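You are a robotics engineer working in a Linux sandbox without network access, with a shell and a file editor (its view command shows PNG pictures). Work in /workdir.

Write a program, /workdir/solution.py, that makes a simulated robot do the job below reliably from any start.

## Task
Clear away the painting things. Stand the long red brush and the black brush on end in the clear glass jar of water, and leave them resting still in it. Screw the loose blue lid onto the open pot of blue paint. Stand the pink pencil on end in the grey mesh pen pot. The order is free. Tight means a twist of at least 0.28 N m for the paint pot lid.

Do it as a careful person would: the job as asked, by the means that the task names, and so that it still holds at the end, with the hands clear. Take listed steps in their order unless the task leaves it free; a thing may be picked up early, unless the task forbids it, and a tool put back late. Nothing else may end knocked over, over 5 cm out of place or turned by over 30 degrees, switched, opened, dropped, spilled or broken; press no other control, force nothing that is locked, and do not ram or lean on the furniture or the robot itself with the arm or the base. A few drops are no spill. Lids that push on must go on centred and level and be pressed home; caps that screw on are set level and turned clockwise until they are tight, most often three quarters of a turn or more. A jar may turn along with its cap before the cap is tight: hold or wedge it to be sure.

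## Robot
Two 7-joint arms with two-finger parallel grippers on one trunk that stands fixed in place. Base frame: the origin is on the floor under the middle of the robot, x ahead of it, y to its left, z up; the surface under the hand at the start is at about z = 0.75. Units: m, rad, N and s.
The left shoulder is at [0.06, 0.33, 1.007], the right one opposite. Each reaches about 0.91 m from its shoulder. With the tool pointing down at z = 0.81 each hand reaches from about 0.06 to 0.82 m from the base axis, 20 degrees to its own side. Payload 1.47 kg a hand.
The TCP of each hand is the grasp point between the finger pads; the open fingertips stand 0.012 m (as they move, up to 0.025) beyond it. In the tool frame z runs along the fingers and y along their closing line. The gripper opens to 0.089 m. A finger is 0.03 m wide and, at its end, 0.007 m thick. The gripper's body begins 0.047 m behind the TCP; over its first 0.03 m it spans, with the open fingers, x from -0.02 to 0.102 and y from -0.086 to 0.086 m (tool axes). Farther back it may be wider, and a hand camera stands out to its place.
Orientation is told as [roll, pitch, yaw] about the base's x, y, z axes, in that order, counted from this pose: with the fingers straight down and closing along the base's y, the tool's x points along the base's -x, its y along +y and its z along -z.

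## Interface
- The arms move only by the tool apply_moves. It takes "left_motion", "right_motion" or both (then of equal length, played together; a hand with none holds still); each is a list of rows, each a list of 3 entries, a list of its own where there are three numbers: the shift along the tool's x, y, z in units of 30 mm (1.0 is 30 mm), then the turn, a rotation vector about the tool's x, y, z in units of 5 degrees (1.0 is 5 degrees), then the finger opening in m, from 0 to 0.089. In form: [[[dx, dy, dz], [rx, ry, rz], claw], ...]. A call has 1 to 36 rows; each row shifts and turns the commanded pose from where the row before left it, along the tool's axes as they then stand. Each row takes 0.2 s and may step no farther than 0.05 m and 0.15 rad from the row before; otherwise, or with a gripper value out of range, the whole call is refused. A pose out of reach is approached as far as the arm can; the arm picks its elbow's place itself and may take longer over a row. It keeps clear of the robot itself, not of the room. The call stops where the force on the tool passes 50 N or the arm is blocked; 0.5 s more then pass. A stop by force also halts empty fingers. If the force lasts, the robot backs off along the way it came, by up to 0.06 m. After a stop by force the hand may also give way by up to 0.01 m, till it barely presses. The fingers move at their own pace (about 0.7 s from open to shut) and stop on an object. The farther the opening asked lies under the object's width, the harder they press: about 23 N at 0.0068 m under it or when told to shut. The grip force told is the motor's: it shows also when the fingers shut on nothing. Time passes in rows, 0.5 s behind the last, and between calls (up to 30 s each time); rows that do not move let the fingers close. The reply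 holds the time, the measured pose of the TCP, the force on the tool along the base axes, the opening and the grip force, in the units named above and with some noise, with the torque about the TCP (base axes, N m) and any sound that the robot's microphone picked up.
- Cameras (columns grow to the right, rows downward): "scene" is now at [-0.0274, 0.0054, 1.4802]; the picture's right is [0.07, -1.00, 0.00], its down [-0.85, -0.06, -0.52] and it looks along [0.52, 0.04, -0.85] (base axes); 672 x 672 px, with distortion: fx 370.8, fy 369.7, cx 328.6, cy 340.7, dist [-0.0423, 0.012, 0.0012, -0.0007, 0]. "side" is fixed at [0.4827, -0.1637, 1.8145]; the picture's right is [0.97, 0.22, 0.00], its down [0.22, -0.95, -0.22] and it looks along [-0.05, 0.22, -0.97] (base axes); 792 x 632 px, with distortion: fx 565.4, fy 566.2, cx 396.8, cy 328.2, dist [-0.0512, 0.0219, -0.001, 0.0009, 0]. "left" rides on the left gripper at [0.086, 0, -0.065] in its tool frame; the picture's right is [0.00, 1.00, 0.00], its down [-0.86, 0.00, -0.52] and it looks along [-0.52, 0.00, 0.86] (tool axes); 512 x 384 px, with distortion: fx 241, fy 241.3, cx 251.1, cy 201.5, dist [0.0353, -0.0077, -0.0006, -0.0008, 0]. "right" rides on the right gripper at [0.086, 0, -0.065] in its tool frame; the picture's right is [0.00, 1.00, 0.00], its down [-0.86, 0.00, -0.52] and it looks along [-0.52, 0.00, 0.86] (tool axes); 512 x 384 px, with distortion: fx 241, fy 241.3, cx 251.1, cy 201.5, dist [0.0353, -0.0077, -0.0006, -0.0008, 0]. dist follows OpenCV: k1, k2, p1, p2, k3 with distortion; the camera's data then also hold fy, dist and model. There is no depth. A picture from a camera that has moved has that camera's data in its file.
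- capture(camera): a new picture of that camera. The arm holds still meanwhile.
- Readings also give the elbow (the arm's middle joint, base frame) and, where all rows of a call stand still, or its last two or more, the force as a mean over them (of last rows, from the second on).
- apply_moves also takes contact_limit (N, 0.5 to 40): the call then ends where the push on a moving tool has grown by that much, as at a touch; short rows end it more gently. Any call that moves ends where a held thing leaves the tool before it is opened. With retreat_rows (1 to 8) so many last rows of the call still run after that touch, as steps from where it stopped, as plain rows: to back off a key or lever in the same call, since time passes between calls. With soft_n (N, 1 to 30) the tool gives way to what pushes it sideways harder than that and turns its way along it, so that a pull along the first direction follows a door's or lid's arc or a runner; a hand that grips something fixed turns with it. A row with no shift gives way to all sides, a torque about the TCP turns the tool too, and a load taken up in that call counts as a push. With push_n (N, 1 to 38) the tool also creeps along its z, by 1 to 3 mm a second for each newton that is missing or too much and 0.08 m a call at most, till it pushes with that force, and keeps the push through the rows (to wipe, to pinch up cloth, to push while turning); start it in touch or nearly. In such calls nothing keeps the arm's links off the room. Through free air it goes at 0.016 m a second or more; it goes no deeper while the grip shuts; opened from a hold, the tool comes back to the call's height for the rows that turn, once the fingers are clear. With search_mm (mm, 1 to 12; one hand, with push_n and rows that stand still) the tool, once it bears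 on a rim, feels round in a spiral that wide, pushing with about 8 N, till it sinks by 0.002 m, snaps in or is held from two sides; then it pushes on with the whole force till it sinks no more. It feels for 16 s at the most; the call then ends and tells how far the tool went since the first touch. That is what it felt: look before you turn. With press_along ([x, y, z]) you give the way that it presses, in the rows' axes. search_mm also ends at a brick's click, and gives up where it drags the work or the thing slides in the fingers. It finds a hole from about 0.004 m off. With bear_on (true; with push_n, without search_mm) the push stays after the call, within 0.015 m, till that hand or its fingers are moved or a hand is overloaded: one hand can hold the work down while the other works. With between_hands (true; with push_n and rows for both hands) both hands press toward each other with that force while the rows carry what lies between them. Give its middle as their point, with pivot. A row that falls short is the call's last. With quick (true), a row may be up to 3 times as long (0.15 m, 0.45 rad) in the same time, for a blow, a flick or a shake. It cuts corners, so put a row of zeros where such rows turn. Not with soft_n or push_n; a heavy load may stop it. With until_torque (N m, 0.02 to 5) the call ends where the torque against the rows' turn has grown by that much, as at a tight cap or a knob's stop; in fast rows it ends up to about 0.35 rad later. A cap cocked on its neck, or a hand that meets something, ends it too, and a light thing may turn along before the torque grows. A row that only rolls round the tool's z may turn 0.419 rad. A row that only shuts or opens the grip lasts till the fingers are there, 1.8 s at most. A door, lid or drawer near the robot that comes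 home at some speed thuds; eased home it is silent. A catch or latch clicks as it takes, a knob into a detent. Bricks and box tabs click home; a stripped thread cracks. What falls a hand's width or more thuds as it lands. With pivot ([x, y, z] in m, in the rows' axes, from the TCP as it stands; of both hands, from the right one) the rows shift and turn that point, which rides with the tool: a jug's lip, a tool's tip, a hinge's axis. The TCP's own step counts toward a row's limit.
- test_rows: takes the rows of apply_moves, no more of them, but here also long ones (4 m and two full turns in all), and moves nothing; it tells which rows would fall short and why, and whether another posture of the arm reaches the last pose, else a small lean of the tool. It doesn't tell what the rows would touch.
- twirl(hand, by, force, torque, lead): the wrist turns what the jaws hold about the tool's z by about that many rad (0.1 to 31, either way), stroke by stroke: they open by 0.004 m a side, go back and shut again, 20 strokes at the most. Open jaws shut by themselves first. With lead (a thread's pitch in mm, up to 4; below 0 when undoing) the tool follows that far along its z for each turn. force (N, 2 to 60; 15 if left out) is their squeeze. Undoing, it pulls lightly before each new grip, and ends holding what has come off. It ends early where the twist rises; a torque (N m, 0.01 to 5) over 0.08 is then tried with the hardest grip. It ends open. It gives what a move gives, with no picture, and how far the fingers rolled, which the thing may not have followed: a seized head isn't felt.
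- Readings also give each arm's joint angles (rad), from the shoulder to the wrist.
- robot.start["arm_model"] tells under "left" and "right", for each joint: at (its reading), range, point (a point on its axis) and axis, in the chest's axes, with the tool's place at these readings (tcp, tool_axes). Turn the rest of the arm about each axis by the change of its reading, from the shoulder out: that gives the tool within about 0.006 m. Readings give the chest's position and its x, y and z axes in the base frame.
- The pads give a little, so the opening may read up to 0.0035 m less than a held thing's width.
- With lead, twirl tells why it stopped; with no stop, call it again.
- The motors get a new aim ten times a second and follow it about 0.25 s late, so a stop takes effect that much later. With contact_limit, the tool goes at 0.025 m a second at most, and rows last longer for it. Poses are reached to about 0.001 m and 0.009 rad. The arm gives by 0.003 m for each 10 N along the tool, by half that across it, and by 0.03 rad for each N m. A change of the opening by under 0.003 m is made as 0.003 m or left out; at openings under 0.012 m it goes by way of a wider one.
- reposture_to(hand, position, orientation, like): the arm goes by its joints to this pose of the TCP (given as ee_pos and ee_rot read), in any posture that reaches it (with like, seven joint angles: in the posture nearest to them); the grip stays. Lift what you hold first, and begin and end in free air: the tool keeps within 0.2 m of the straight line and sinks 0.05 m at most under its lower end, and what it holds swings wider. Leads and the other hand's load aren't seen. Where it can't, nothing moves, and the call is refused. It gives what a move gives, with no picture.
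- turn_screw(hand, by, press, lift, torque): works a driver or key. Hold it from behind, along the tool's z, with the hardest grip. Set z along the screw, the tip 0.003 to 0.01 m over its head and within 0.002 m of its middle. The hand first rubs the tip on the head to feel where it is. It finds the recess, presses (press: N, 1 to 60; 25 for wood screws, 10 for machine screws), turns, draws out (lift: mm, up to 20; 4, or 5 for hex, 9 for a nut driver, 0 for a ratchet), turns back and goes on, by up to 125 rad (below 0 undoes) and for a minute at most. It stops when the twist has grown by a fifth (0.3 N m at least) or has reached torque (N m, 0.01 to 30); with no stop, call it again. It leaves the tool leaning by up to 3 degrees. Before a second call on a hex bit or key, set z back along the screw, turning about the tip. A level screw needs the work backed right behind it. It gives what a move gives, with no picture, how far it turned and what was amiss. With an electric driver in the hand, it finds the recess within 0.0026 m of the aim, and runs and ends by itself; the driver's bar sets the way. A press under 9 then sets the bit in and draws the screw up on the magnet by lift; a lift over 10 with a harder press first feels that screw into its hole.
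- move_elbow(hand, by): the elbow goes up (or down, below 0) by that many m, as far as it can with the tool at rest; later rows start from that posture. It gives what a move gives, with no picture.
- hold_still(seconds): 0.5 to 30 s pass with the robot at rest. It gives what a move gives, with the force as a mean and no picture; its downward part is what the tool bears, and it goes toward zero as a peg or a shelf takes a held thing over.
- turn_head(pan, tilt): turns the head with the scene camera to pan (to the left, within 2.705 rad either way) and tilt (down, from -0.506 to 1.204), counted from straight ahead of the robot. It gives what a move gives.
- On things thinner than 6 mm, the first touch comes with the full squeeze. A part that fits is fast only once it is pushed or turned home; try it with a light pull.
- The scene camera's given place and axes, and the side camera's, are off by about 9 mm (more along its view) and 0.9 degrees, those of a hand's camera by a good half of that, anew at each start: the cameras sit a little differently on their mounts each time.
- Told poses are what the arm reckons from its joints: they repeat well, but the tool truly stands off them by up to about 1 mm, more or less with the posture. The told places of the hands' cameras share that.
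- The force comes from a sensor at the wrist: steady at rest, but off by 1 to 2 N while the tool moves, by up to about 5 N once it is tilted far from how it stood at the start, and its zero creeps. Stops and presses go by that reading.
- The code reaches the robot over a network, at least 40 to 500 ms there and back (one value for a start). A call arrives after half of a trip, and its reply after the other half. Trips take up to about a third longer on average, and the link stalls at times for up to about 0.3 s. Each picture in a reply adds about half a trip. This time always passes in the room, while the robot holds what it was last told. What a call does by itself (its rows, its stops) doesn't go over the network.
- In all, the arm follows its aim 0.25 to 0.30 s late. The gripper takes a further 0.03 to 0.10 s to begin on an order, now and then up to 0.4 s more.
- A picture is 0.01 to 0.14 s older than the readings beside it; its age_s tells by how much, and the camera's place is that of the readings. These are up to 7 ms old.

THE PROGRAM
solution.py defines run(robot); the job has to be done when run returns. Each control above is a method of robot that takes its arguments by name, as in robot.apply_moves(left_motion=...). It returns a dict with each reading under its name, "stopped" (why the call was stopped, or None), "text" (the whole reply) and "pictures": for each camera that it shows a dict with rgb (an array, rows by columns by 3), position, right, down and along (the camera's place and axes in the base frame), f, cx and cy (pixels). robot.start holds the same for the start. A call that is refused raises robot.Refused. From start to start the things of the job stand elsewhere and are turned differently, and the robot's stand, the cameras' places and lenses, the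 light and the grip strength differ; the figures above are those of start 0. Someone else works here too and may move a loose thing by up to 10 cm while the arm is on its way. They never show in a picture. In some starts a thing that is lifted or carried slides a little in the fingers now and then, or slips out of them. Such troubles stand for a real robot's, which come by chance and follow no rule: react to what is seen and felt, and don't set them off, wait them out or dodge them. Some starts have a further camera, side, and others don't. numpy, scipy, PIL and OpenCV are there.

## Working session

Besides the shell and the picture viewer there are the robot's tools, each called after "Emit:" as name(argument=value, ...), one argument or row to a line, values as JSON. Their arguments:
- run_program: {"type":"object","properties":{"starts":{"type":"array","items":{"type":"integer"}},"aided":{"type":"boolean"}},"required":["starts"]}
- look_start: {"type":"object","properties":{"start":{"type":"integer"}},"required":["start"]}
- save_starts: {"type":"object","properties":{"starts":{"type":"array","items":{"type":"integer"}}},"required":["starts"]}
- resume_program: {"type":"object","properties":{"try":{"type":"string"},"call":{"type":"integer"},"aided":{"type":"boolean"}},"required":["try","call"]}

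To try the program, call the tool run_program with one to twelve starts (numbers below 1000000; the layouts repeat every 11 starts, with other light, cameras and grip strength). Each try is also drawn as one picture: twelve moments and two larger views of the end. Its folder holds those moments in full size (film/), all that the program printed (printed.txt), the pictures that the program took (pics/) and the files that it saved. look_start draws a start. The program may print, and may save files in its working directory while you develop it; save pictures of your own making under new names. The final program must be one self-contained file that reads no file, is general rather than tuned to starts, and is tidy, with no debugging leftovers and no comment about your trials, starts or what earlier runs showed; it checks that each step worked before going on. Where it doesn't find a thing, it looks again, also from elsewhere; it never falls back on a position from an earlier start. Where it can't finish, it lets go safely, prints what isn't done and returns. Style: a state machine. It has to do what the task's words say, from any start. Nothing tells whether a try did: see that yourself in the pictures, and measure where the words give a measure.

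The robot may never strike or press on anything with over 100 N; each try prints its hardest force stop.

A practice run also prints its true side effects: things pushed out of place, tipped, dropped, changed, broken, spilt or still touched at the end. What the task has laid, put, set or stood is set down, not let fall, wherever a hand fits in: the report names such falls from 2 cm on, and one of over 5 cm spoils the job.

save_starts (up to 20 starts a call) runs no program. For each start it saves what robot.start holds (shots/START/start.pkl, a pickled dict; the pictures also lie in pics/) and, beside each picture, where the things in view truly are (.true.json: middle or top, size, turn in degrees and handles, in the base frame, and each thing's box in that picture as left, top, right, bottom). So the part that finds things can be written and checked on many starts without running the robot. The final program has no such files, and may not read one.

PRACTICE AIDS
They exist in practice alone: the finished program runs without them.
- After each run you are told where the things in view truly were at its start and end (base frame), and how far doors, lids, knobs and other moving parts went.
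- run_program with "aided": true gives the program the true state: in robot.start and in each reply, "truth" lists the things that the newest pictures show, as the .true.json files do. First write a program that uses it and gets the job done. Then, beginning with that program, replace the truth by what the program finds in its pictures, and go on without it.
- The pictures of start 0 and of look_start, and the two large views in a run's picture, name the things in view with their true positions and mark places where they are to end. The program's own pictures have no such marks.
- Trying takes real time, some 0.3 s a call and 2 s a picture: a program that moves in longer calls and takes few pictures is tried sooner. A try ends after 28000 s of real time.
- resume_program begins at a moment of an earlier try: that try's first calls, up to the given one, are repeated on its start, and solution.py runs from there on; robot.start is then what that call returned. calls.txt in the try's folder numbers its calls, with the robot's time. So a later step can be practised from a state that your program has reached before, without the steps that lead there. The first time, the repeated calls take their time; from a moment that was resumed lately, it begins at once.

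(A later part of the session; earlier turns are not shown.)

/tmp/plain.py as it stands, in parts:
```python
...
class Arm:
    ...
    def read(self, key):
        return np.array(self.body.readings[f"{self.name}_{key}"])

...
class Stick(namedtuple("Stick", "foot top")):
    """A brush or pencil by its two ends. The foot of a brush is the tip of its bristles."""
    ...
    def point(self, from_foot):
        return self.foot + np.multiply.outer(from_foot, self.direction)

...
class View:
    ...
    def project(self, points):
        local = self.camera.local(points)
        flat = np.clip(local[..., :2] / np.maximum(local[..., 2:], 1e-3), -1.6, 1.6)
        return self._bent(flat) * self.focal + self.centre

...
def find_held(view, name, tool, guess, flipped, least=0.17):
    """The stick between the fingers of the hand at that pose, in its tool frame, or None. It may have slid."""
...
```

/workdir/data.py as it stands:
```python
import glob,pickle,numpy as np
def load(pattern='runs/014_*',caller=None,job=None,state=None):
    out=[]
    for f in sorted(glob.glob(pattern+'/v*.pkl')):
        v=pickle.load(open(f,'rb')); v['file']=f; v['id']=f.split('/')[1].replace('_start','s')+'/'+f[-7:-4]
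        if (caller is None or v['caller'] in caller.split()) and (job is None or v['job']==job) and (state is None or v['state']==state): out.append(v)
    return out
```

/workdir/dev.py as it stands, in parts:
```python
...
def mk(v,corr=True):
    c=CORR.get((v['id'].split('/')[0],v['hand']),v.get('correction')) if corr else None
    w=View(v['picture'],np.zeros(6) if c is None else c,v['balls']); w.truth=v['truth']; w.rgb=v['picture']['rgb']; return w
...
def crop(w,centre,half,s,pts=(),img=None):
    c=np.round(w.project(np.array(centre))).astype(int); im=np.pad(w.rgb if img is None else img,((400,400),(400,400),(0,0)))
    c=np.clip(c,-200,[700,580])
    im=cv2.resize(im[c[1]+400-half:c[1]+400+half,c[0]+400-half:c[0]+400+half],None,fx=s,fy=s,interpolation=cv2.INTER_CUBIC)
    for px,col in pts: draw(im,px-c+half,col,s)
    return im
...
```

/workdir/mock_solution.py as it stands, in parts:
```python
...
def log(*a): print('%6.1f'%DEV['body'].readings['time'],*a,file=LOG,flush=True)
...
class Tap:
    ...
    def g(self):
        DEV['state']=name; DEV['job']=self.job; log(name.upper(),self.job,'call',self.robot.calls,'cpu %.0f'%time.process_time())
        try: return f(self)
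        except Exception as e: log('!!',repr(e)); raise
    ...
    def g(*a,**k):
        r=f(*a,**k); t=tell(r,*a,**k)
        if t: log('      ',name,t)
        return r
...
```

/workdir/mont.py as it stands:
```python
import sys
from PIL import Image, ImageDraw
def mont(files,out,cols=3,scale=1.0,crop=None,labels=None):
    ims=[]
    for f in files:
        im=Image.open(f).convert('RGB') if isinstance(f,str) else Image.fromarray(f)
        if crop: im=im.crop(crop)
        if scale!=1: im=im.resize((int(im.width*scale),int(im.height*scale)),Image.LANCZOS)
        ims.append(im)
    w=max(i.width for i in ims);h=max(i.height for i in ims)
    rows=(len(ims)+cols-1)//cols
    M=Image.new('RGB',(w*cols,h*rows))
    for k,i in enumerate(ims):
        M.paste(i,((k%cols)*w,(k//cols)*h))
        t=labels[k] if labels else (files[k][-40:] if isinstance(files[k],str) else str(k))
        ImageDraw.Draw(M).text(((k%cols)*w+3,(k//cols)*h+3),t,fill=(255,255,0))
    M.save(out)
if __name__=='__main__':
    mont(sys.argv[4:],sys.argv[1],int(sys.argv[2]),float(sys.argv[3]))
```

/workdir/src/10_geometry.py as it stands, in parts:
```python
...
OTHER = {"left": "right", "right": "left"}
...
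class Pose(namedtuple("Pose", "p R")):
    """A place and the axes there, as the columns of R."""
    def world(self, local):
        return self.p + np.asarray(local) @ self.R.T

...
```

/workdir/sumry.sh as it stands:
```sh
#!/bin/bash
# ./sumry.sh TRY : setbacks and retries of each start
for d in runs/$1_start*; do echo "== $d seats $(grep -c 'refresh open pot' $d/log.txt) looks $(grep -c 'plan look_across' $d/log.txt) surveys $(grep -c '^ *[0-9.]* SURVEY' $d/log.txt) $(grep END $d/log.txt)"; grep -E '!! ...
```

Emit:
run_program(
  starts=[1001,2003,3005,4007,5009,6011,7013,8015,9017,10019,11021],
)

```text
start 1001: the program ran to its end; ended at 477 s after 254 calls; force stops 0; side effects: none; picture: runs/024_start1001/film.png
truly, at the start (base frame, m): art brush middle [0.508, 0.383, 0.755], turned 42.0 degrees; rinsing jar middle [0.44, 0.105, 0.794], turned 127.0 degrees; paste brush middle [0.569, -0.177, 0.754], turned 178.0 degrees; paint pot middle [0.689, 0.089, 0.775], turned 27.0 degrees; coloured pencil middle [0.718, -0.114, 0.753], turned -123.0 degrees; pen pot middle [0.574, -0.26, 0.799], turned -142.0 degrees; paint pot lid middle [0.5, 0.2, 0.756], turned -90.0 degrees
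truly, at the end (base frame, m): art brush middle [0.445, 0.076, 0.851], turned 94.0 degrees; rinsing jar middle [0.44, 0.105, 0.794], turned 127.0 degrees; paste brush middle [0.428, 0.12, 0.832], turned -70.0 degrees; paint pot middle [0.691, 0.087, 0.775], turned 17.0 degrees; coloured pencil middle [0.567, -0.238, 0.824], turned 80.0 degrees; pen pot middle [0.574, -0.26, 0.799], turned -142.0 degrees
truly, parts that move: black binder clip upper wire turns from 0 (shut) to 160 (open) degrees: -0 at the start, -0 to -0 on the way, -0 at the end; black binder clip jaw turns from 0 (shut) to 38 (open) degrees: -0 at the start, -0 to -0 on the way, -0 at the end; black binder clip lower wire turns from 0 (shut) to 160 (open) degrees: -0 at the start, -0 to -0 on the way, -0 at the end; hot glue rod slides from 0 (shut) to 45 (open) mm: 0 at the start, 0 to 0 on the way, 0 at the end; glue gun switch slides from 0 (shut) to 8 (open) mm: 0 at the start, 0 to 0 on the way, 0 at the end; glue gun trigger slides from 0 (shut) to 10 (open) mm: -0 at the start, -0 to -0 on the way, -0 at the end
the lid is tight at a twist of 0.46 N m
done: screw the lid tight onto the paint pot
done: stand the pencil in the pen pot
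done: stand the black brush in the jar
done: stand the red brush in the jar

start 2003: the program ran to its end; ended at 433 s after 256 calls; force stops 0; side effects: none; picture: runs/024_start2003/film.png
truly, at the start (base frame, m): art brush middle [0.589, 0.292, 0.755], turned -98.0 degrees; rinsing jar middle [0.496, -0.029, 0.794], turned -99.0 degrees; paste brush middle [0.503, -0.431, 0.754], turned -5.0 degrees; paint pot middle [0.642, 0.085, 0.775], turned 151.0 degrees; coloured pencil middle [0.697, -0.035, 0.753], turned -33.0 degrees; pen pot middle [0.566, -0.221, 0.799], turned -149.0 degrees; paint pot lid middle [0.5, 0.15, 0.756], turned -90.0 degrees; paper swim ring middle [0.685, -0.265, 0.75], its own corners [[0.674, -0.254, 0.75], [0.674, -0.276, 0.75], [0.696, -0.276, 0.75], [0.696, -0.254, 0.75]], 100% lying open; paper swim ring middle [0.68, -0.335, 0.75], its own corners [[0.669, -0.324, 0.75], [0.669, -0.346, 0.75], [0.691, -0.346, 0.75], [0.691, -0.325, 0.75]], 100% lying open
truly, at the end (base frame, m): art brush middle [0.525, -0.033, 0.852], turned 160.0 degrees; rinsing jar middle [0.496, -0.029, 0.794], turned -99.0 degrees; paste brush middle [0.512, -0.038, 0.831], turned 156.0 degrees; paint pot middle [0.644, 0.082, 0.775], turned 129.0 degrees; coloured pencil middle [0.568, -0.213, 0.815], turned -96.0 degrees; pen pot middle [0.566, -0.221, 0.799], turned -149.0 degrees
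truly, parts that move: black binder clip upper wire turns from 0 (shut) to 160 (open) degrees: -0 at the start, -0 to -0 on the way, -0 at the end; black binder clip jaw turns from 0 (shut) to 38 (open) degrees: -0 at the start, -0 to -0 on the way, -0 at the end; black binder clip lower wire turns from 0 (shut) to 160 (open) degrees: -0 at the start, -0 to -0 on the way, -0 at the end; hot glue rod slides from 0 (shut) to 45 (open) mm: 0 at the start, 0 to 0 on the way, 0 at the end; glue gun switch slides from 0 (shut) to 8 (open) mm: 0 at the start, 0 to 0 on the way, 0 at the end; glue gun trigger slides from 0 (shut) to 10 (open) mm: -0 at the start, -0 to -0 on the way, -0 at the end
the lid is tight at a twist of 0.46 N m
TAKE_STICK: the fingers did not close on the black brush
done: screw the lid tight onto the paint pot
done: stand the pencil in the pen pot
done: stand the black brush in the jar
done: stand the red brush in the jar

start 3005: the program ran to its end; ended at 446 s after 275 calls; force stops 0; side effects: none; picture: runs/024_start3005/film.png
truly, at the start (base frame, m): art brush middle [0.624, 0.241, 0.755], turned 137.0 degrees; rinsing jar middle [0.669, -0.089, 0.794], turned 104.0 degrees; paste brush middle [0.63, -0.512, 0.754], turned -43.0 degrees; paint pot middle [0.555, -0.061, 0.775], turned 73.0 degrees; coloured pencil middle [0.746, -0.196, 0.753], turned -27.0 degrees; pen pot middle [0.604, -0.33, 0.799], turned -2.0 degrees; paint pot lid middle [0.55, 0.1, 0.756], turned -90.0 degrees
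truly, at the end (base frame, m): art brush middle [0.67, -0.118, 0.852], turned 104.0 degrees; rinsing jar middle [0.669, -0.089, 0.794], turned 104.0 degrees; paste brush middle [0.68, -0.105, 0.831], turned 109.0 degrees; paint pot middle [0.554, -0.063, 0.775], turned 64.0 degrees; coloured pencil middle [0.609, -0.323, 0.815], turned -120.0 degrees; pen pot middle [0.604, -0.329, 0.799], turned -3.0 degrees
truly, parts that move: black binder clip jaw turns from 0 (shut) to 38 (open) degrees: -0 at the start, -0 to -0 on the way, -0 at the end; black binder clip upper wire turns from 0 (shut) to 160 (open) degrees: -0 at the start, -0 to -0 on the way, -0 at the end; black binder clip lower wire turns from 0 (shut) to 160 (open) degrees: -0 at the start, -0 to -0 on the way, -0 at the end; hot glue rod slides from 0 (shut) to 45 (open) mm: 0 at the start, 0 to 0 on the way, 0 at the end; glue gun switch slides from 0 (shut) to 8 (open) mm: 0 at the start, 0 to 0 on the way, 0 at the end; glue gun trigger slides from 0 (shut) to 10 (open) mm: -0 at the start, -0 to -0 on the way, -0 at the end
the lid is tight at a twist of 0.47 N m
STAND_STICK: found no way to the jar
done: screw the lid tight onto the paint pot
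done: stand the pencil in the pen pot
done: stand the black brush in the jar
done: stand the red brush in the jar

start 4007: the program ran to its end; ended at 365 s after 225 calls; force stops 0; side effects: none; picture: runs/024_start4007/film.png
truly, at the start (base frame, m): art brush middle [0.564, 0.3, 0.755], turned 51.0 degrees; rinsing jar middle [0.695, -0.025, 0.794], turned -170.0 degrees; paste brush middle [0.542, -0.378, 0.754], turned 133.0 degrees; paint pot middle [0.435, -0.009, 0.775], turned 68.0 degrees; coloured pencil middle [0.688, -0.178, 0.753], turned -143.0 degrees; pen pot middle [0.417, -0.242, 0.799], turned 93.0 degrees; paint pot lid middle [0.5, 0.15, 0.756], turned -90.0 degrees
truly, at the end (base frame, m): art brush middle [0.698, 0.004, 0.851], turned -103.0 degrees; rinsing jar middle [0.695, -0.025, 0.794], turned -170.0 degrees; paste brush middle [0.704, -0.009, 0.831], turned -103.0 degrees; paint pot middle [0.436, -0.009, 0.775], turned 60.0 degrees; coloured pencil middle [0.421, -0.262, 0.823], turned -80.0 degrees; pen pot middle [0.417, -0.242, 0.799], turned 93.0 degrees
truly, parts that move: black binder clip upper wire turns from 0 (shut) to 160 (open) degrees: -0 at the start, -0 to -0 on the way, -0 at the end; black binder clip jaw turns from 0 (shut) to 38 (open) degrees: -0 at the start, -0 to -0 on the way, -0 at the end; black binder clip lower wire turns from 0 (shut) to 160 (open) degrees: -0 at the start, -0 to -0 on the way, -0 at the end; hot glue rod slides from 0 (shut) to 45 (open) mm: 0 at the start, 0 to 0 on the way, 0 at the end; glue gun trigger slides from 0 (shut) to 10 (open) mm: -0 at the start, -0 to -0 on the way, -0 at the end
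the lid is tight at a twist of 0.40 N m
done: screw the lid tight onto the paint pot
done: stand the pencil in the pen pot
done: stand the black brush in the jar
done: stand the red brush in the jar

start 5009: the program ran to its end; ended at 414 s after 227 calls; force stops 0; side effects: none; picture: runs/024_start5009/film.png
truly, at the start (base frame, m): art brush middle [0.595, 0.184, 0.755], turned -14.0 degrees; rinsing jar middle [0.506, -0.05, 0.794], turned -168.0 degrees; paste brush middle [0.641, -0.309, 0.754], turned 35.0 degrees; paint pot middle [0.68, 0.031, 0.775], turned 68.0 degrees; coloured pencil middle [0.724, -0.159, 0.753], turned 3.0 degrees; pen pot middle [0.499, -0.211, 0.799], turned -76.0 degrees; paint pot lid middle [0.55, 0.1, 0.756], turned -90.0 degrees
truly, at the end (base frame, m): art brush middle [0.523, -0.074, 0.852], turned 137.0 degrees; rinsing jar middle [0.506, -0.05, 0.794], turned -168.0 degrees; paste brush middle [0.524, -0.054, 0.831], turned 150.0 degrees; paint pot middle [0.681, 0.026, 0.775], turned 49.0 degrees; coloured pencil middle [0.503, -0.203, 0.815], turned -99.0 degrees; pen pot middle [0.499, -0.211, 0.799], turned -76.0 degrees
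truly, parts that move: black binder clip jaw turns from 0 (shut) to 38 (open) degrees: -0 at the start, -0 to -0 on the way, -0 at the end; black binder clip upper wire turns from 0 (shut) to 160 (open) degrees: -0 at the start, -0 to -0 on the way, -0 at the end; black binder clip lower wire turns from 0 (shut) to 160 (open) degrees: -0 at the start, -0 to -0 on the way, -0 at the end; glue gun trigger slides from 0 (shut) to 10 (open) mm: -0 at the start, -0 to -0 on the way, -0 at the end
the lid is tight at a twist of 0.45 N m
done: screw the lid tight onto the paint pot
done: stand the pencil in the pen pot
done: stand the black brush in the jar
done: stand the red brush in the jar

start 6011: the program ran to its end; ended at 395 s after 268 calls; force stops 0; side effects: none; picture: runs/024_start6011/film.png
truly, at the start (base frame, m): art brush middle [0.538, 0.423, 0.755], turned 93.0 degrees; rinsing jar middle [0.601, 0.029, 0.794], turned 52.0 degrees; paste brush middle [0.446, -0.266, 0.754], turned -133.0 degrees; paint pot middle [0.462, 0.041, 0.775], turned 93.0 degrees; coloured pencil middle [0.693, -0.139, 0.753], turned 5.0 degrees; pen pot middle [0.441, -0.092, 0.799], turned -64.0 degrees; paint pot lid middle [0.5, 0.2, 0.756], turned -90.0 degrees
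truly, at the end (base frame, m): art brush middle [0.629, 0.023, 0.851], turned 161.0 degrees; rinsing jar middle [0.601, 0.029, 0.794], turned 52.0 degrees; paste brush middle [0.616, 0.018, 0.832], turned 161.0 degrees; paint pot middle [0.466, 0.038, 0.775], turned 74.0 degrees; coloured pencil middle [0.44, -0.084, 0.815], turned -82.0 degrees; pen pot middle [0.441, -0.092, 0.799], turned -64.0 degrees
truly, parts that move: black binder clip upper wire turns from 0 (shut) to 160 (open) degrees: -0 at the start, -0 to -0 on the way, -0 at the end; black binder clip jaw turns from 0 (shut) to 38 (open) degrees: -0 at the start, -0 to -0 on the way, -0 at the end; black binder clip lower wire turns from 0 (shut) to 160 (open) degrees: -0 at the start, -0 to -0 on the way, -0 at the end
the lid is tight at a twist of 0.47 N m
TAKE_STICK: the left arm was stopped: stopped in row 4 (left hand): the held thing left the tool; the commanded pose is now the measured one
done: screw the lid tight onto the paint pot
done: stand the pencil in the pen pot
done: stand the black brush in the jar
done: stand the red brush in the jar

start 7013: the program ran to its end; ended at 408 s after 268 calls; force stops 0; side effects: none; picture: runs/024_start7013/film.png
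truly, at the start (base frame, m): art brush middle [0.656, 0.194, 0.755], turned -4.0 degrees; rinsing jar middle [0.533, -0.192, 0.794], turned 69.0 degrees; paste brush middle [0.517, -0.507, 0.754], turned -15.0 degrees; paint pot middle [0.529, -0.029, 0.775], turned 31.0 degrees; coloured pencil middle [0.752, -0.223, 0.753], turned 66.0 degrees; pen pot middle [0.607, -0.412, 0.799], turned 81.0 degrees; paint pot lid middle [0.55, 0.1, 0.756], turned -90.0 degrees; paper swim ring middle [0.735, -0.315, 0.75], its own corners [[0.724, -0.304, 0.75], [0.724, -0.326, 0.75], [0.746, -0.326, 0.75], [0.746, -0.304, 0.75]], 100% lying open
truly, at the end (base frame, m): art brush middle [0.524, -0.22, 0.851], turned 72.0 degrees; rinsing jar middle [0.533, -0.192, 0.794], turned 69.0 degrees; paste brush middle [0.536, -0.211, 0.832], turned 76.0 degrees; paint pot middle [0.529, -0.03, 0.775], turned 18.0 degrees; coloured pencil middle [0.614, -0.406, 0.815], turned -122.0 degrees; pen pot middle [0.607, -0.412, 0.799], turned 81.0 degrees
truly, parts that move: black binder clip jaw turns from 0 (shut) to 38 (open) degrees: -0 at the start, -0 to -0 on the way, -0 at the end; black binder clip upper wire turns from 0 (shut) to 160 (open) degrees: -0 at the start, -0 to -0 on the way, -0 at the end; black binder clip lower wire turns from 0 (shut) to 160 (open) degrees: -0 at the start, -0 to -0 on the way, -0 at the end; hot glue rod slides from 0 (shut) to 45 (open) mm: 0 at the start, 0 to 0 on the way, 0 at the end; glue gun trigger slides from 0 (shut) to 10 (open) mm: -0 at the start, -0 to -0 on the way, -0 at the end
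the lid is tight at a twist of 0.47 N m
TAKE_STICK: the fingers did not close on the red brush
done: screw the lid tight onto the paint pot
done: stand the pencil in the pen pot
done: stand the black brush in the jar
done: stand the red brush in the jar

start 8015: the program ran to its end; ended at 344 s after 232 calls; force stops 0; side effects: none; picture: runs/024_start8015/film.png
truly, at the start (base frame, m): art brush middle [0.589, 0.325, 0.755], turned 140.0 degrees; rinsing jar middle [0.541, 0.112, 0.794], turned -32.0 degrees; paste brush middle [0.349, -0.348, 0.754], turned 99.0 degrees; paint pot middle [0.375, 0.041, 0.775], turned -140.0 degrees; coloured pencil middle [0.6, -0.134, 0.753], turned -138.0 degrees; pen pot middle [0.421, -0.175, 0.799], turned 29.0 degrees; paint pot lid middle [0.45, 0.15, 0.756], turned -90.0 degrees; paper slide middle [0.706, 0.113, 0.761], its own corners [[0.65, 0.158, 0.758], [0.635, 0.123, 0.758], [0.744, 0.082, 0.75], [0.755, 0.107, 0.75]], 75% lying open
truly, at the end (base frame, m): art brush middle [0.569, 0.105, 0.851], turned 157.0 degrees; rinsing jar middle [0.541, 0.112, 0.794], turned -32.0 degrees; paste brush middle [0.556, 0.101, 0.831], turned 152.0 degrees; paint pot middle [0.374, 0.04, 0.775], turned -151.0 degrees; coloured pencil middle [0.425, -0.184, 0.817], turned -62.0 degrees; pen pot middle [0.421, -0.175, 0.799], turned 29.0 degrees
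truly, parts that move: black binder clip upper wire turns from 0 (shut) to 160 (open) degrees: -0 at the start, -0 to -0 on the way, -0 at the end; black binder clip jaw turns from 0 (shut) to 38 (open) degrees: -0 at the start, -0 to -0 on the way, -0 at the end; black binder clip lower wire turns from 0 (shut) to 160 (open) degrees: -0 at the start, -0 to -0 on the way, -0 at the end; hot glue rod slides from 0 (shut) to 45 (open) mm: 0 at the start, 0 to 0 on the way, 0 at the end
the lid is tight at a twist of 0.50 N m
done: screw the lid tight onto the paint pot
done: stand the pencil in the pen pot
done: stand the black brush in the jar
done: stand the red brush in the jar

start 9017: the program ran to its end; ended at 325 s after 221 calls; force stops 0; side effects: none; picture: runs/024_start9017/film.png
truly, at the start (base frame, m): art brush middle [0.516, 0.374, 0.755], turned -162.0 degrees; rinsing jar middle [0.548, 0.021, 0.794], turned -39.0 degrees; paste brush middle [0.371, -0.052, 0.754], turned 53.0 degrees; paint pot middle [0.392, 0.093, 0.775], turned 125.0 degrees; coloured pencil middle [0.605, -0.087, 0.753], turned 2.0 degrees; pen pot middle [0.457, -0.271, 0.799], turned 2.0 degrees; paint pot lid middle [0.45, 0.2, 0.756], turned -90.0 degrees; paper slide middle [0.706, 0.163, 0.761], its own corners [[0.65, 0.208, 0.758], [0.635, 0.173, 0.758], [0.744, 0.132, 0.75], [0.755, 0.157, 0.75]], 75% lying open
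truly, at the end (base frame, m): art brush middle [0.545, -0.008, 0.851], turned 87.0 degrees; rinsing jar middle [0.548, 0.021, 0.794], turned -39.0 degrees; paste brush middle [0.558, 0.004, 0.832], turned 98.0 degrees; paint pot middle [0.391, 0.094, 0.775], turned 120.0 degrees; coloured pencil middle [0.457, -0.279, 0.815], turned 83.0 degrees; pen pot middle [0.457, -0.271, 0.799], turned 2.0 degrees
truly, parts that move: black binder clip upper wire turns from 0 (shut) to 160 (open) degrees: -0 at the start, -0 to -0 on the way, -0 at the end; black binder clip jaw turns from 0 (shut) to 38 (open) degrees: -0 at the start, -0 to -0 on the way, -0 at the end; black binder clip lower wire turns from 0 (shut) to 160 (open) degrees: -0 at the start, -0 to -0 on the way, -0 at the end; hot glue rod slides from 0 (shut) to 45 (open) mm: 0 at the start, 0 to 0 on the way, 0 at the end; glue gun switch slides from 0 (shut) to 8 (open) mm: 0 at the start, 0 to 0 on the way, 0 at the end
the lid is tight at a twist of 0.45 N m
done: screw the lid tight onto the paint pot
done: stand the pencil in the pen pot
done: stand the black brush in the jar
done: stand the red brush in the jar

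start 10019: the program ran to its end; ended at 327 s after 228 calls; force stops 0; side effects: none; picture: runs/024_start10019/film.png
truly, at the start (base frame, m): art brush middle [0.544, 0.334, 0.755], turned 170.0 degrees; rinsing jar middle [0.631, 0.051, 0.794], turned 173.0 degrees; paste brush middle [0.531, -0.249, 0.754], turned 71.0 degrees; paint pot middle [0.483, 0.069, 0.775], turned 36.0 degrees; coloured pencil middle [0.673, -0.076, 0.753], turned 60.0 degrees; pen pot middle [0.376, -0.125, 0.799], turned 66.0 degrees; paint pot lid middle [0.45, 0.2, 0.756], turned -90.0 degrees; paper swim ring middle [0.635, -0.215, 0.75], its own corners [[0.624, -0.204, 0.75], [0.624, -0.226, 0.75], [0.646, -0.226, 0.75], [0.646, -0.204, 0.75]], 100% lying open
truly, at the end (base frame, m): art brush middle [0.657, 0.037, 0.851], turned 160.0 degrees; rinsing jar middle [0.631, 0.051, 0.794], turned 173.0 degrees; paste brush middle [0.65, 0.054, 0.832], turned 173.0 degrees; paint pot middle [0.486, 0.064, 0.775], turned 7.0 degrees; coloured pencil middle [0.382, -0.132, 0.815], turned 121.0 degrees; pen pot middle [0.376, -0.125, 0.799], turned 66.0 degrees
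truly, parts that move: black binder clip upper wire turns from 0 (shut) to 160 (open) degrees: -0 at the start, -0 to -0 on the way, -0 at the end; black binder clip jaw turns from 0 (shut) to 38 (open) degrees: -0 at the start, -0 to -0 on the way, -0 at the end; black binder clip lower wire turns from 0 (shut) to 160 (open) degrees: -0 at the start, -0 to -0 on the way, -0 at the end; hot glue rod slides from 0 (shut) to 45 (open) mm: 0 at the start, 0 to 0 on the way, 0 at the end; glue gun switch slides from 0 (shut) to 8 (open) mm: 0 at the start, 0 to 0 on the way, 0 at the end
the lid is tight at a twist of 0.46 N m
done: screw the lid tight onto the paint pot
done: stand the pencil in the pen pot
done: stand the black brush in the jar
done: stand the red brush in the jar

start 11021: the program ran to its end; ended at 407 s after 256 calls; force stops 0; side effects: none; picture: runs/024_start11021/film.png
truly, at the start (base frame, m): art brush middle [0.444, 0.431, 0.755], turned -44.0 degrees; rinsing jar middle [0.501, 0.025, 0.794], turned 127.0 degrees; paste brush middle [0.644, -0.319, 0.754], turned -178.0 degrees; paint pot middle [0.639, 0.13, 0.775], turned 135.0 degrees; coloured pencil middle [0.656, -0.124, 0.753], turned 136.0 degrees; pen pot middle [0.486, -0.323, 0.799], turned -103.0 degrees; paint pot lid middle [0.5, 0.2, 0.756], turned -90.0 degrees
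truly, at the end (base frame, m): art brush middle [0.505, -0.004, 0.851], turned 92.0 degrees; rinsing jar middle [0.501, 0.025, 0.794], turned 127.0 degrees; paste brush middle [0.493, 0.042, 0.831], turned -78.0 degrees; paint pot middle [0.64, 0.125, 0.775], turned 107.0 degrees; coloured pencil middle [0.489, -0.313, 0.817], turned 80.0 degrees; pen pot middle [0.486, -0.323, 0.799], turned -103.0 degrees
truly, parts that move: black binder clip upper wire turns from 0 (shut) to 160 (open) degrees: -0 at the start, -0 to -0 on the way, -0 at the end; black binder clip jaw turns from 0 (shut) to 38 (open) degrees: -0 at the start, -0 to -0 on the way, -0 at the end; black binder clip lower wire turns from 0 (shut) to 160 (open) degrees: -0 at the start, -0 to -0 on the way, -0 at the end; hot glue rod slides from 0 (shut) to 45 (open) mm: 0 at the start, 0 to 0 on the way, 0 at the end; glue gun trigger slides from 0 (shut) to 10 (open) mm: -0 at the start, -0 to -0 on the way, -0 at the end
the lid is tight at a twist of 0.51 N m
done: screw the lid tight onto the paint pot
done: stand the pencil in the pen pot
done: stand the black brush in the jar
done: stand the red brush in the jar
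```

```bash
cd /workdir; ./sumry.sh 024 | grep -v refused | grep -v 'surveys 2 '; for s in 2003 7013; do grep -B4 -A9 'did not close' runs/024_start$s/log.txt | grep -v '   view' | grep 'refresh\|scene\|touch' | cut -c1-220; done;  grep -B14 'found no way' runs/024_start3005/log.txt | cut -c1-200; grep -h twist runs/024_start4007/log.txt | cut -c1-200; echo; grep -h 'find_held' runs/02[234]_*/log.txt | awk '{print $3}' | sort -n | head -8 | tr '\n' ' '; echo; grep -h 'find_standing' runs/02[234]_*/log.txt | awk '{print $3}' | sort -n | head -12 | tr '\n' ' '
```

```text
== runs/024_start1001 seats 1 looks 3 surveys 3  476.8 END cpu 40
 264.1 SHIFT_STICK black brush call 146 cpu 19
== runs/024_start2003 seats 1 looks 3 surveys 3  432.7 END cpu 40
 249.7 !! Setback('the fingers did not close on the black brush')
== runs/024_start3005 seats 1 looks 6 surveys 3  446.3 END cpu 48
 238.0        find_held none
 249.5        find_held none
 270.4    noplan stand 0 [] []
 270.4 !! Setback('found no way to the jar')
== runs/024_start6011 seats 1 looks 3 surveys 3  395.1 END cpu 40
 286.7 !! Setback('the left arm was stopped: stopped in row 4 (left hand): the held thing left the tool; the commanded pose is now the measured one')
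== runs/024_start7013 seats 1 looks 3 surveys 3  408.0 END cpu 39
 290.8 !! Setback('the fingers did not close on the red brush')
 237.8        refresh black brush True black brush [ 2.  -0.2  0. ]
 248.4        touch sank 12.9 calls 3 F [-0.7  0.3  2.3] at [-34.6  -3.8]
 284.2    scene jar [ 0.495 -0.028] pen pot [ 0.566 -0.219] closed pot [0.645 0.082] | pencil [ 0.568 -0.213]UP black brush [ 0.543 -0.39 ] red brush [0.59  0.297]
 279.7        refresh red brush True red brush [-1.4 -1.9  0. ]
 289.4        touch sank 13.3 calls 3 F [-0.5 -0.5  2. ] at [-8. 16.]
 316.6    scene jar [ 0.533 -0.192] pen pot [ 0.606 -0.413] closed pot [ 0.529 -0.03 ] | pencil [ 0.613 -0.408]UP black brush [ 0.534 -0.213]UP red brush [0.732 0.151]
 215.4    view 31 right reach_for call 146
 215.4        refresh black brush True black brush [-1.3  3.6  0. ]
 225.4        touch sank 13.6 calls 3 F [-0.8  0.   2.8] at [ -3.6 -25. ]
 228.2 STAND_STICK black brush call 153 cpu 19
 233.8    plan stand right n 70 rank 0 cost 1.41 route 0.89 [1.3963 0.     0.    ]
 238.0    plan look_across left n 51 rank 0 cost 1.97 route 1.62 [ 0.5548 -0.0053  0.95  ]
 238.0    view 32 left look_across call 159
 238.0        find_held none
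 238.0        refresh jar True jar [ 1.4 -0.3]
 245.2    plan stand right n 65 rank 0 cost 1.47 route 0.89 [1.0472 0.     0.    ]
 249.5    plan look_across left n 34 rank 0 cost 2.38 route 1.95 [ 0.5584 -0.0027  0.95  ]
 249.5    view 33 left look_across call 165
 249.5        find_held none
 249.5        refresh jar True jar [ 0.2 -0.6]
 256.2    refused reposture_to it found no way there; nothing moved
 261.8    plan stand right n 59 rank 0 cost 1.47 route 0.89 [0.3491 0.     0.    ]
 267.0    plan look_across left n 35 rank 0 cost 2.42 route 2.21 [0.5647 0.0905 1.0772]
 267.0    view 34 left look_across call 174
 267.0        find_held 0.18 foot-guess [30.3  0.  -1.8]
 267.0        refresh jar True jar [-0.5  0.5]
 270.4    noplan stand 0 [] []
 270.4 !! Setback('found no way to the jar')
 160.7        twist 16 turner [ 0.06  0.08  0.05 -0.01  0.04  0.05  0.1   0.2   0.26  0.3   0.38  0.38] holder [-0.04 -0.05 -0.03  0.04 -0.02 -0.06 -0.07 -0.19 -0.23 -0.29 -0.35 -0.37]

none none 0.18 0.18 0.19 0.24 0.27 0.28 
0.65 0.67 0.71 0.71 0.77 0.77 0.77 0.77 0.87 0.87 0.90 0.90 
```

```bash
cd /workdir && cat > v/m6.py <<'E'
import sys; sys.path.insert(0,'/workdir')
from dev import *
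import re
ims=[];lab=[]
for d in sorted(glob.glob('runs/02[234]_*')):
    L=open(d+'/log.txt').read().split('\n')
    for i,l in enumerate(L):
        m=re.search(r'find_held (none|[0-9.]+)',l)
        if m and (m[1]=='none' or float(m[1])<0.25):
            n=int(re.search(r'view (\d+)',L[i-1])[1]); v=pickle.load(open(d+'/v%03d.pkl'%n,'rb')); v['id']='x/%d'%n
            w=mk(v); a=v['arms'][OTHER[v['hand']]]; name,pl=a['load']; P=Pose(a['p'],a['R']); g=Stick(*pl)
            s=find_held(w,name,P,g,False,-1)
            ims.append(crop(w,P.world(g.point(0.07)),100,2.5,[(w.project(P.world(np.array(g))),(0,255,0)),(w.project(P.world(np.array(s.place))),(255,0,0))])); lab.append('%s %d %s %.2f %s'%(d[5:],n,name,s.score,np.round(1e3*(s.place.foot-g.foot))))
mont(ims,'v/a.png',3,1.0,labels=lab)
E
python3 v/m6.py
```

```text
(no output)
```

View /workdir/v/a.png

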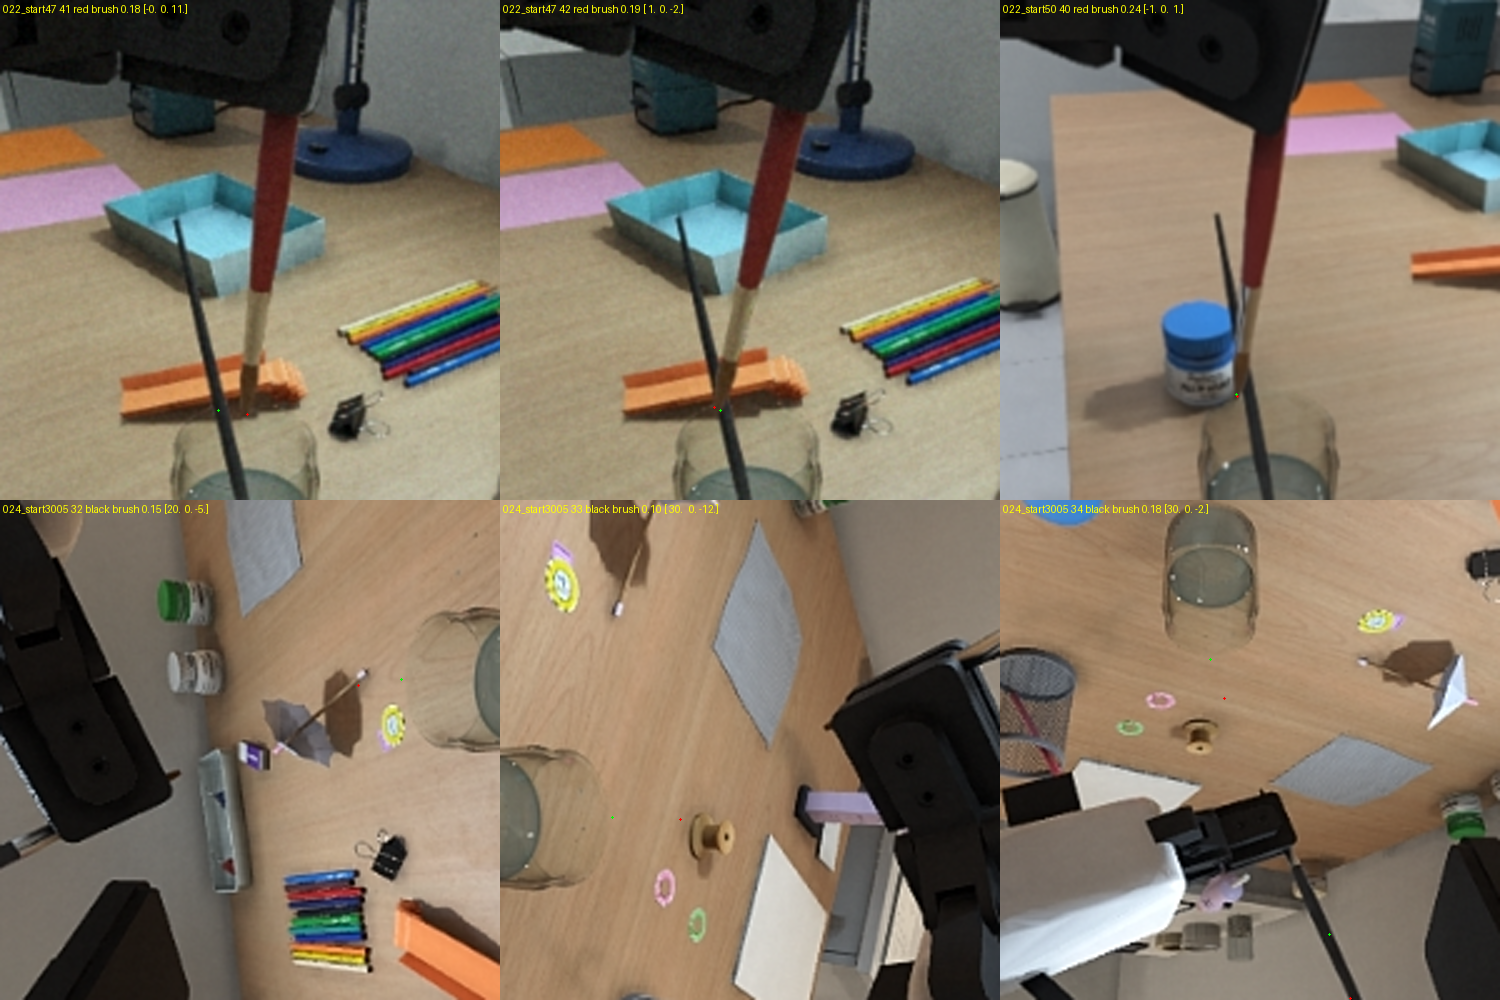

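```bash
cd /workdir && cat build.sh && wc -l src/*.py
```

```text
#!/bin/bash
# ./build.sh [exp modules...]   (OUT=file to build elsewhere)
out=${OUT:-solution.py}
f="src/*.py"; for e in "$@"; do f="$f exp/$e.py"; done
first=1; for p in $f; do [ $first = 1 ] || printf '\n\n'; first=0; cat $p; done > $out
python3 -c "compile(open('$out').read(),'$out','exec')" && wc -l $out
   217 src/10_geometry.py
   172 src/20_robot.py
   264 src/30_scene.py
   127 src/40_view.py
   185 src/50_finding.py
   152 src/55_stickfinding.py
    68 src/57_reading.py
   115 src/60_eyes.py
    86 src/70_handling.py
   364 src/75_lid.py
   162 src/80_sticks.py
   185 src/90_machine.py
  2097 total
```

```bash
cd /workdir && cat src/80_sticks.py
```

```text
# --------------------------------------------------------------------------- the sticks

STICK_OPENING = 0.02
LEANS = (Lean(0.0, 0.0), Lean(rad(12), 0.0), Lean(rad(12), rad(6)))
Stance = namedtuple("Stance", "azimuth aside roll")


class StickWork(Handling):
    """Picks the pencil and the brushes off the table and stands them in their vessels."""
    flipped = False

    def _grasp_routes(self, name, grips, either_way, leans):
        """Down onto the stick with the fingertips on the table, the camera towards the stick's top."""
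        stick, hand, routes = self.scene.sticks[name], hand_balls(STICK_OPENING), []
        for (rank, grip), flipped, lean in itertools.product(enumerate(grips), (False, True)[:1 + either_way], leans):
            way = stick.reversed() if flipped else stick
            grasp = Pose(way.point(grip), tool_axes(-UP, way.direction)).leaned(lean.down)
            grasp = grasp.backed(fingertip(STICK_OPENING))
            grasp = grasp.shifted((TABLE - lowest(place_balls(hand, *grasp))) * UP)
            raised = grasp.leaned(lean.up)
            poses = [raised.shifted(0.15 * UP + 0.02 * way.direction), raised.shifted(0.11 * UP), grasp]
            cost = self.scene.tightness(hand, poses, 0.003, 0.015, ("table", name))
            routes.append(Route(cost + 0.2 * rank + 2 * lean.up + 20 * lean.down, poses, (grip, flipped, *lean)))
        return routes

    def take(self, name):
        """Picks the stick up by its handle. Returns the arm, or None if no hand gets at the handle."""
        kind = STICKS[name]
        return self._pick(name, lambda: self._grasp_routes(name, kind.grips, kind.either_end, LEANS[:2]))

    def shift(self, name):
        """Moves the stick, held wherever there is room, to where its handle can be taken."""
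        length = STICKS[name].length
        grips = sorted(np.arange(0.02, length - 0.015, 0.015), key=lambda grip: abs(grip - length / 2))
        arm = self._pick(name, lambda: self._grasp_routes(name, grips, True, LEANS))
        if arm is None:
            raise Setback(f"no hand gets at the {name}")
        self.lay_down(arm)

    def _pick(self, name, routes):
        arm, route = self.reach_for(name, routes)
        if arm is None:
            return None
        _, above, grasp = route.poses
        arm.set_fingers(STICK_OPENING)
        arm.go(above, grasp.shifted(0.014 * UP))
        if arm.touch_down(0.02) is None or arm.pose.p[2] > grasp.p[2] + 0.003:
            raise Setback(f"the fingers do not reach the table beside the {name}")
        if not 0.004 < arm.set_fingers(0.0) < 2 * STICKS[name].radius + 0.003:
            raise Setback(f"the fingers did not close on the {name}")
        stick, self.flipped = self.scene.sticks.pop(name), route.detail[1]
        stick = stick.reversed() if self.flipped else stick
        self._note_stick(arm, name, Stick(*(arm.pose.local(stick) * (1, 0, 1))))
        arm.go(above)
        return arm

    @staticmethod
    def _note_stick(arm, name, held):
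        arm.load = Load(name, held, held.balls(STICKS[name].radius))

    @staticmethod
    def _check_held(arm):
        if not arm.holds():
            raise Setback(f"the {arm.load.name} has slipped out of the fingers")

    def _standing_route(self, arm, stance):
        """Foot first through the vessel's mouth, down to a lean against the rim, and away."""
        held, kind = arm.load.place, STICKS[arm.load.name]
        vessel, xy = ROUNDS[kind.vessel], self.scene.rounds[kind.vessel]
        u, side = heading(stance.azimuth), stance.aside * heading(stance.azimuth + math.pi / 2)
        reach = math.sqrt((vessel.bore - kind.radius - 0.004) ** 2 - stance.aside ** 2)
        foot = at_height(xy, vessel.floor + 0.002) + side - 0.45 * reach * u
        lean = unit(at_height(xy, vessel.height) + side + reach * u - foot)
        R = rotation(stance.roll * lean) @ tool_axes(np.cross(lean, np.cross(u, lean)), lean)
        R = R @ tool_axes(np.cross(held.direction, (0, 1, 0)), held.direction).T
        feet = [at_height(xy, vessel.height + 0.025) + side, at_height(xy, vessel.height - 0.015) + side, foot]
        inward = [Pose(place - R @ held.foot, R) for place in feet]
        outward = [inward[-1].backed(0.045), inward[-1].backed(0.055).shifted(0.09 * UP)]
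        blocks_watcher = max(0.0, (foot - self.body.other(arm).kinematics.shoulder) @ u - 0.6)
        cost = abs(stance.roll) + 25 * abs(stance.aside) + 3 * blocks_watcher
        cost += self.scene.tightness(arm.load.balls, inward, 0.002, 0.009, ("table", kind.vessel))
        if cost < math.inf:
            cost += self.scene.tightness(hand_balls(0.024), inward + outward, 0.004, 0.025)
        return Route(cost, inward + outward, stance)

    def stand(self, arm):
        """Stands the held stick in its vessel while the other hand's camera watches."""
        name, watcher = arm.load.name, self.body.other(arm)
        vessel = STICKS[name].vessel
        stances = [Stance(*values) for values in itertools.product(
            around(20), (0.0, -0.008, 0.008, -0.014, 0.014), np.radians([0, -25, 25, -50, 50]))]
        tried = []
        for _ in range(5):
            self.planner.park(watcher)
            routes = [self._standing_route(arm, stance) for stance in stances]
            plan = self.planner.begin(self.planner.plans(arm, routes, most=150, tries=8), f"the {vessel}")
            keep_off = self.planner.arm_balls(arm, plan.postures).reshape(-1, 4)
            stick = Stick(*arm.pose.world(arm.load.place))
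            view = self.eyes.look_across(watcher, vessel, stick, arm.pose.R[:, 1], keep_off, tried)
            if view:
                tried.append(view.camera.p)
                route = self._line_up(arm, plan.route, view)
                if route and self._insert(arm, route):
                    break
            stances = [stance for stance in stances if stance.azimuth != plan.route.detail.azimuth]
        else:
            raise Setback(f"the {name} does not go into the {vessel}")
        self.scene.sticks[name] = Stick(*arm.pose.world(arm.load.place))
        arm.release(0.024)
        arm.go(route.poses[3], step=0.015)
        arm.go(route.poses[4])
        arm.set_fingers(WIDE_OPEN)

    def _line_up(self, arm, planned, view):
        """Corrects the route till the picture shows the foot over the mouth. None if it needs a new plan."""
        name = arm.load.name
        for _ in range(3):
            self._check_held(arm)
            seen = find_held(view, name, arm.pose, arm.load.place, self.flipped)
            if seen:
                self._note_stick(arm, name, seen.place)
            if not self.eyes.refresh(view, STICKS[name].vessel) or not seen:
                return None
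            route = self._standing_route(arm, planned.detail)
            distance, angle = route.poses[0].gap(planned.poses[0])
            if route.cost == math.inf or distance > 0.025 or angle > 0.2 or not arm.reaches(*route.poses):
                return None
            correction = np.linalg.norm(route.poses[0].world(seen.place.foot) - arm.pose.world(seen.place.foot))
            arm.go(route.poses[0])
            if correction < 0.008:
                return route
            view = self.eyes.take(self.body.other(arm))
        return None

    def _insert(self, arm, route):
        """Lowers the stick till its foot stands. Takes it out again if it is not in the vessel."""
        over, mouth, down = route.poses[:3]
        vessel = STICKS[arm.load.name].vessel
        planned = self.scene.rounds[vessel]
        touched = arm.feel(mouth, down.shifted(0.008 * UP), step=0.005) or arm.feel(down.shifted(-0.014 * UP))
        self._check_held(arm)
        seen = find_round(self.eyes.take(self.body.other(arm)), vessel, planned, 0.4)
        moved = seen and np.linalg.norm(seen.place - planned) > 0.008
        if touched and arm.pose.p[2] < down.p[2] + 0.012 and not moved:
            return True
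        arm.go(*[pose for pose in (mouth, over) if pose.p[2] > arm.pose.p[2]], step=0.015)
        return False

    def check(self, name):
        """Makes sure, with both hands' cameras, that the stick stands in its vessel and has come to rest."""
        vessel, before = STICKS[name].vessel, None
        for _ in range(6):
            self.body.rest(1.5)
            views = [self.eyes.take(arm) for arm in self.body.arms.values()]
            seen = find_standing(views, name, self.scene.rounds[vessel])
            if seen is None:
                break
            self.scene.sticks[name] = seen.place
            if before and standing_match(views, name, before.foot[None], before.direction[None]) > 0.85 * seen.score:
                return
            before = seen.place
        raise Setback(f"the {name} is not seen to rest in the {vessel}")
```

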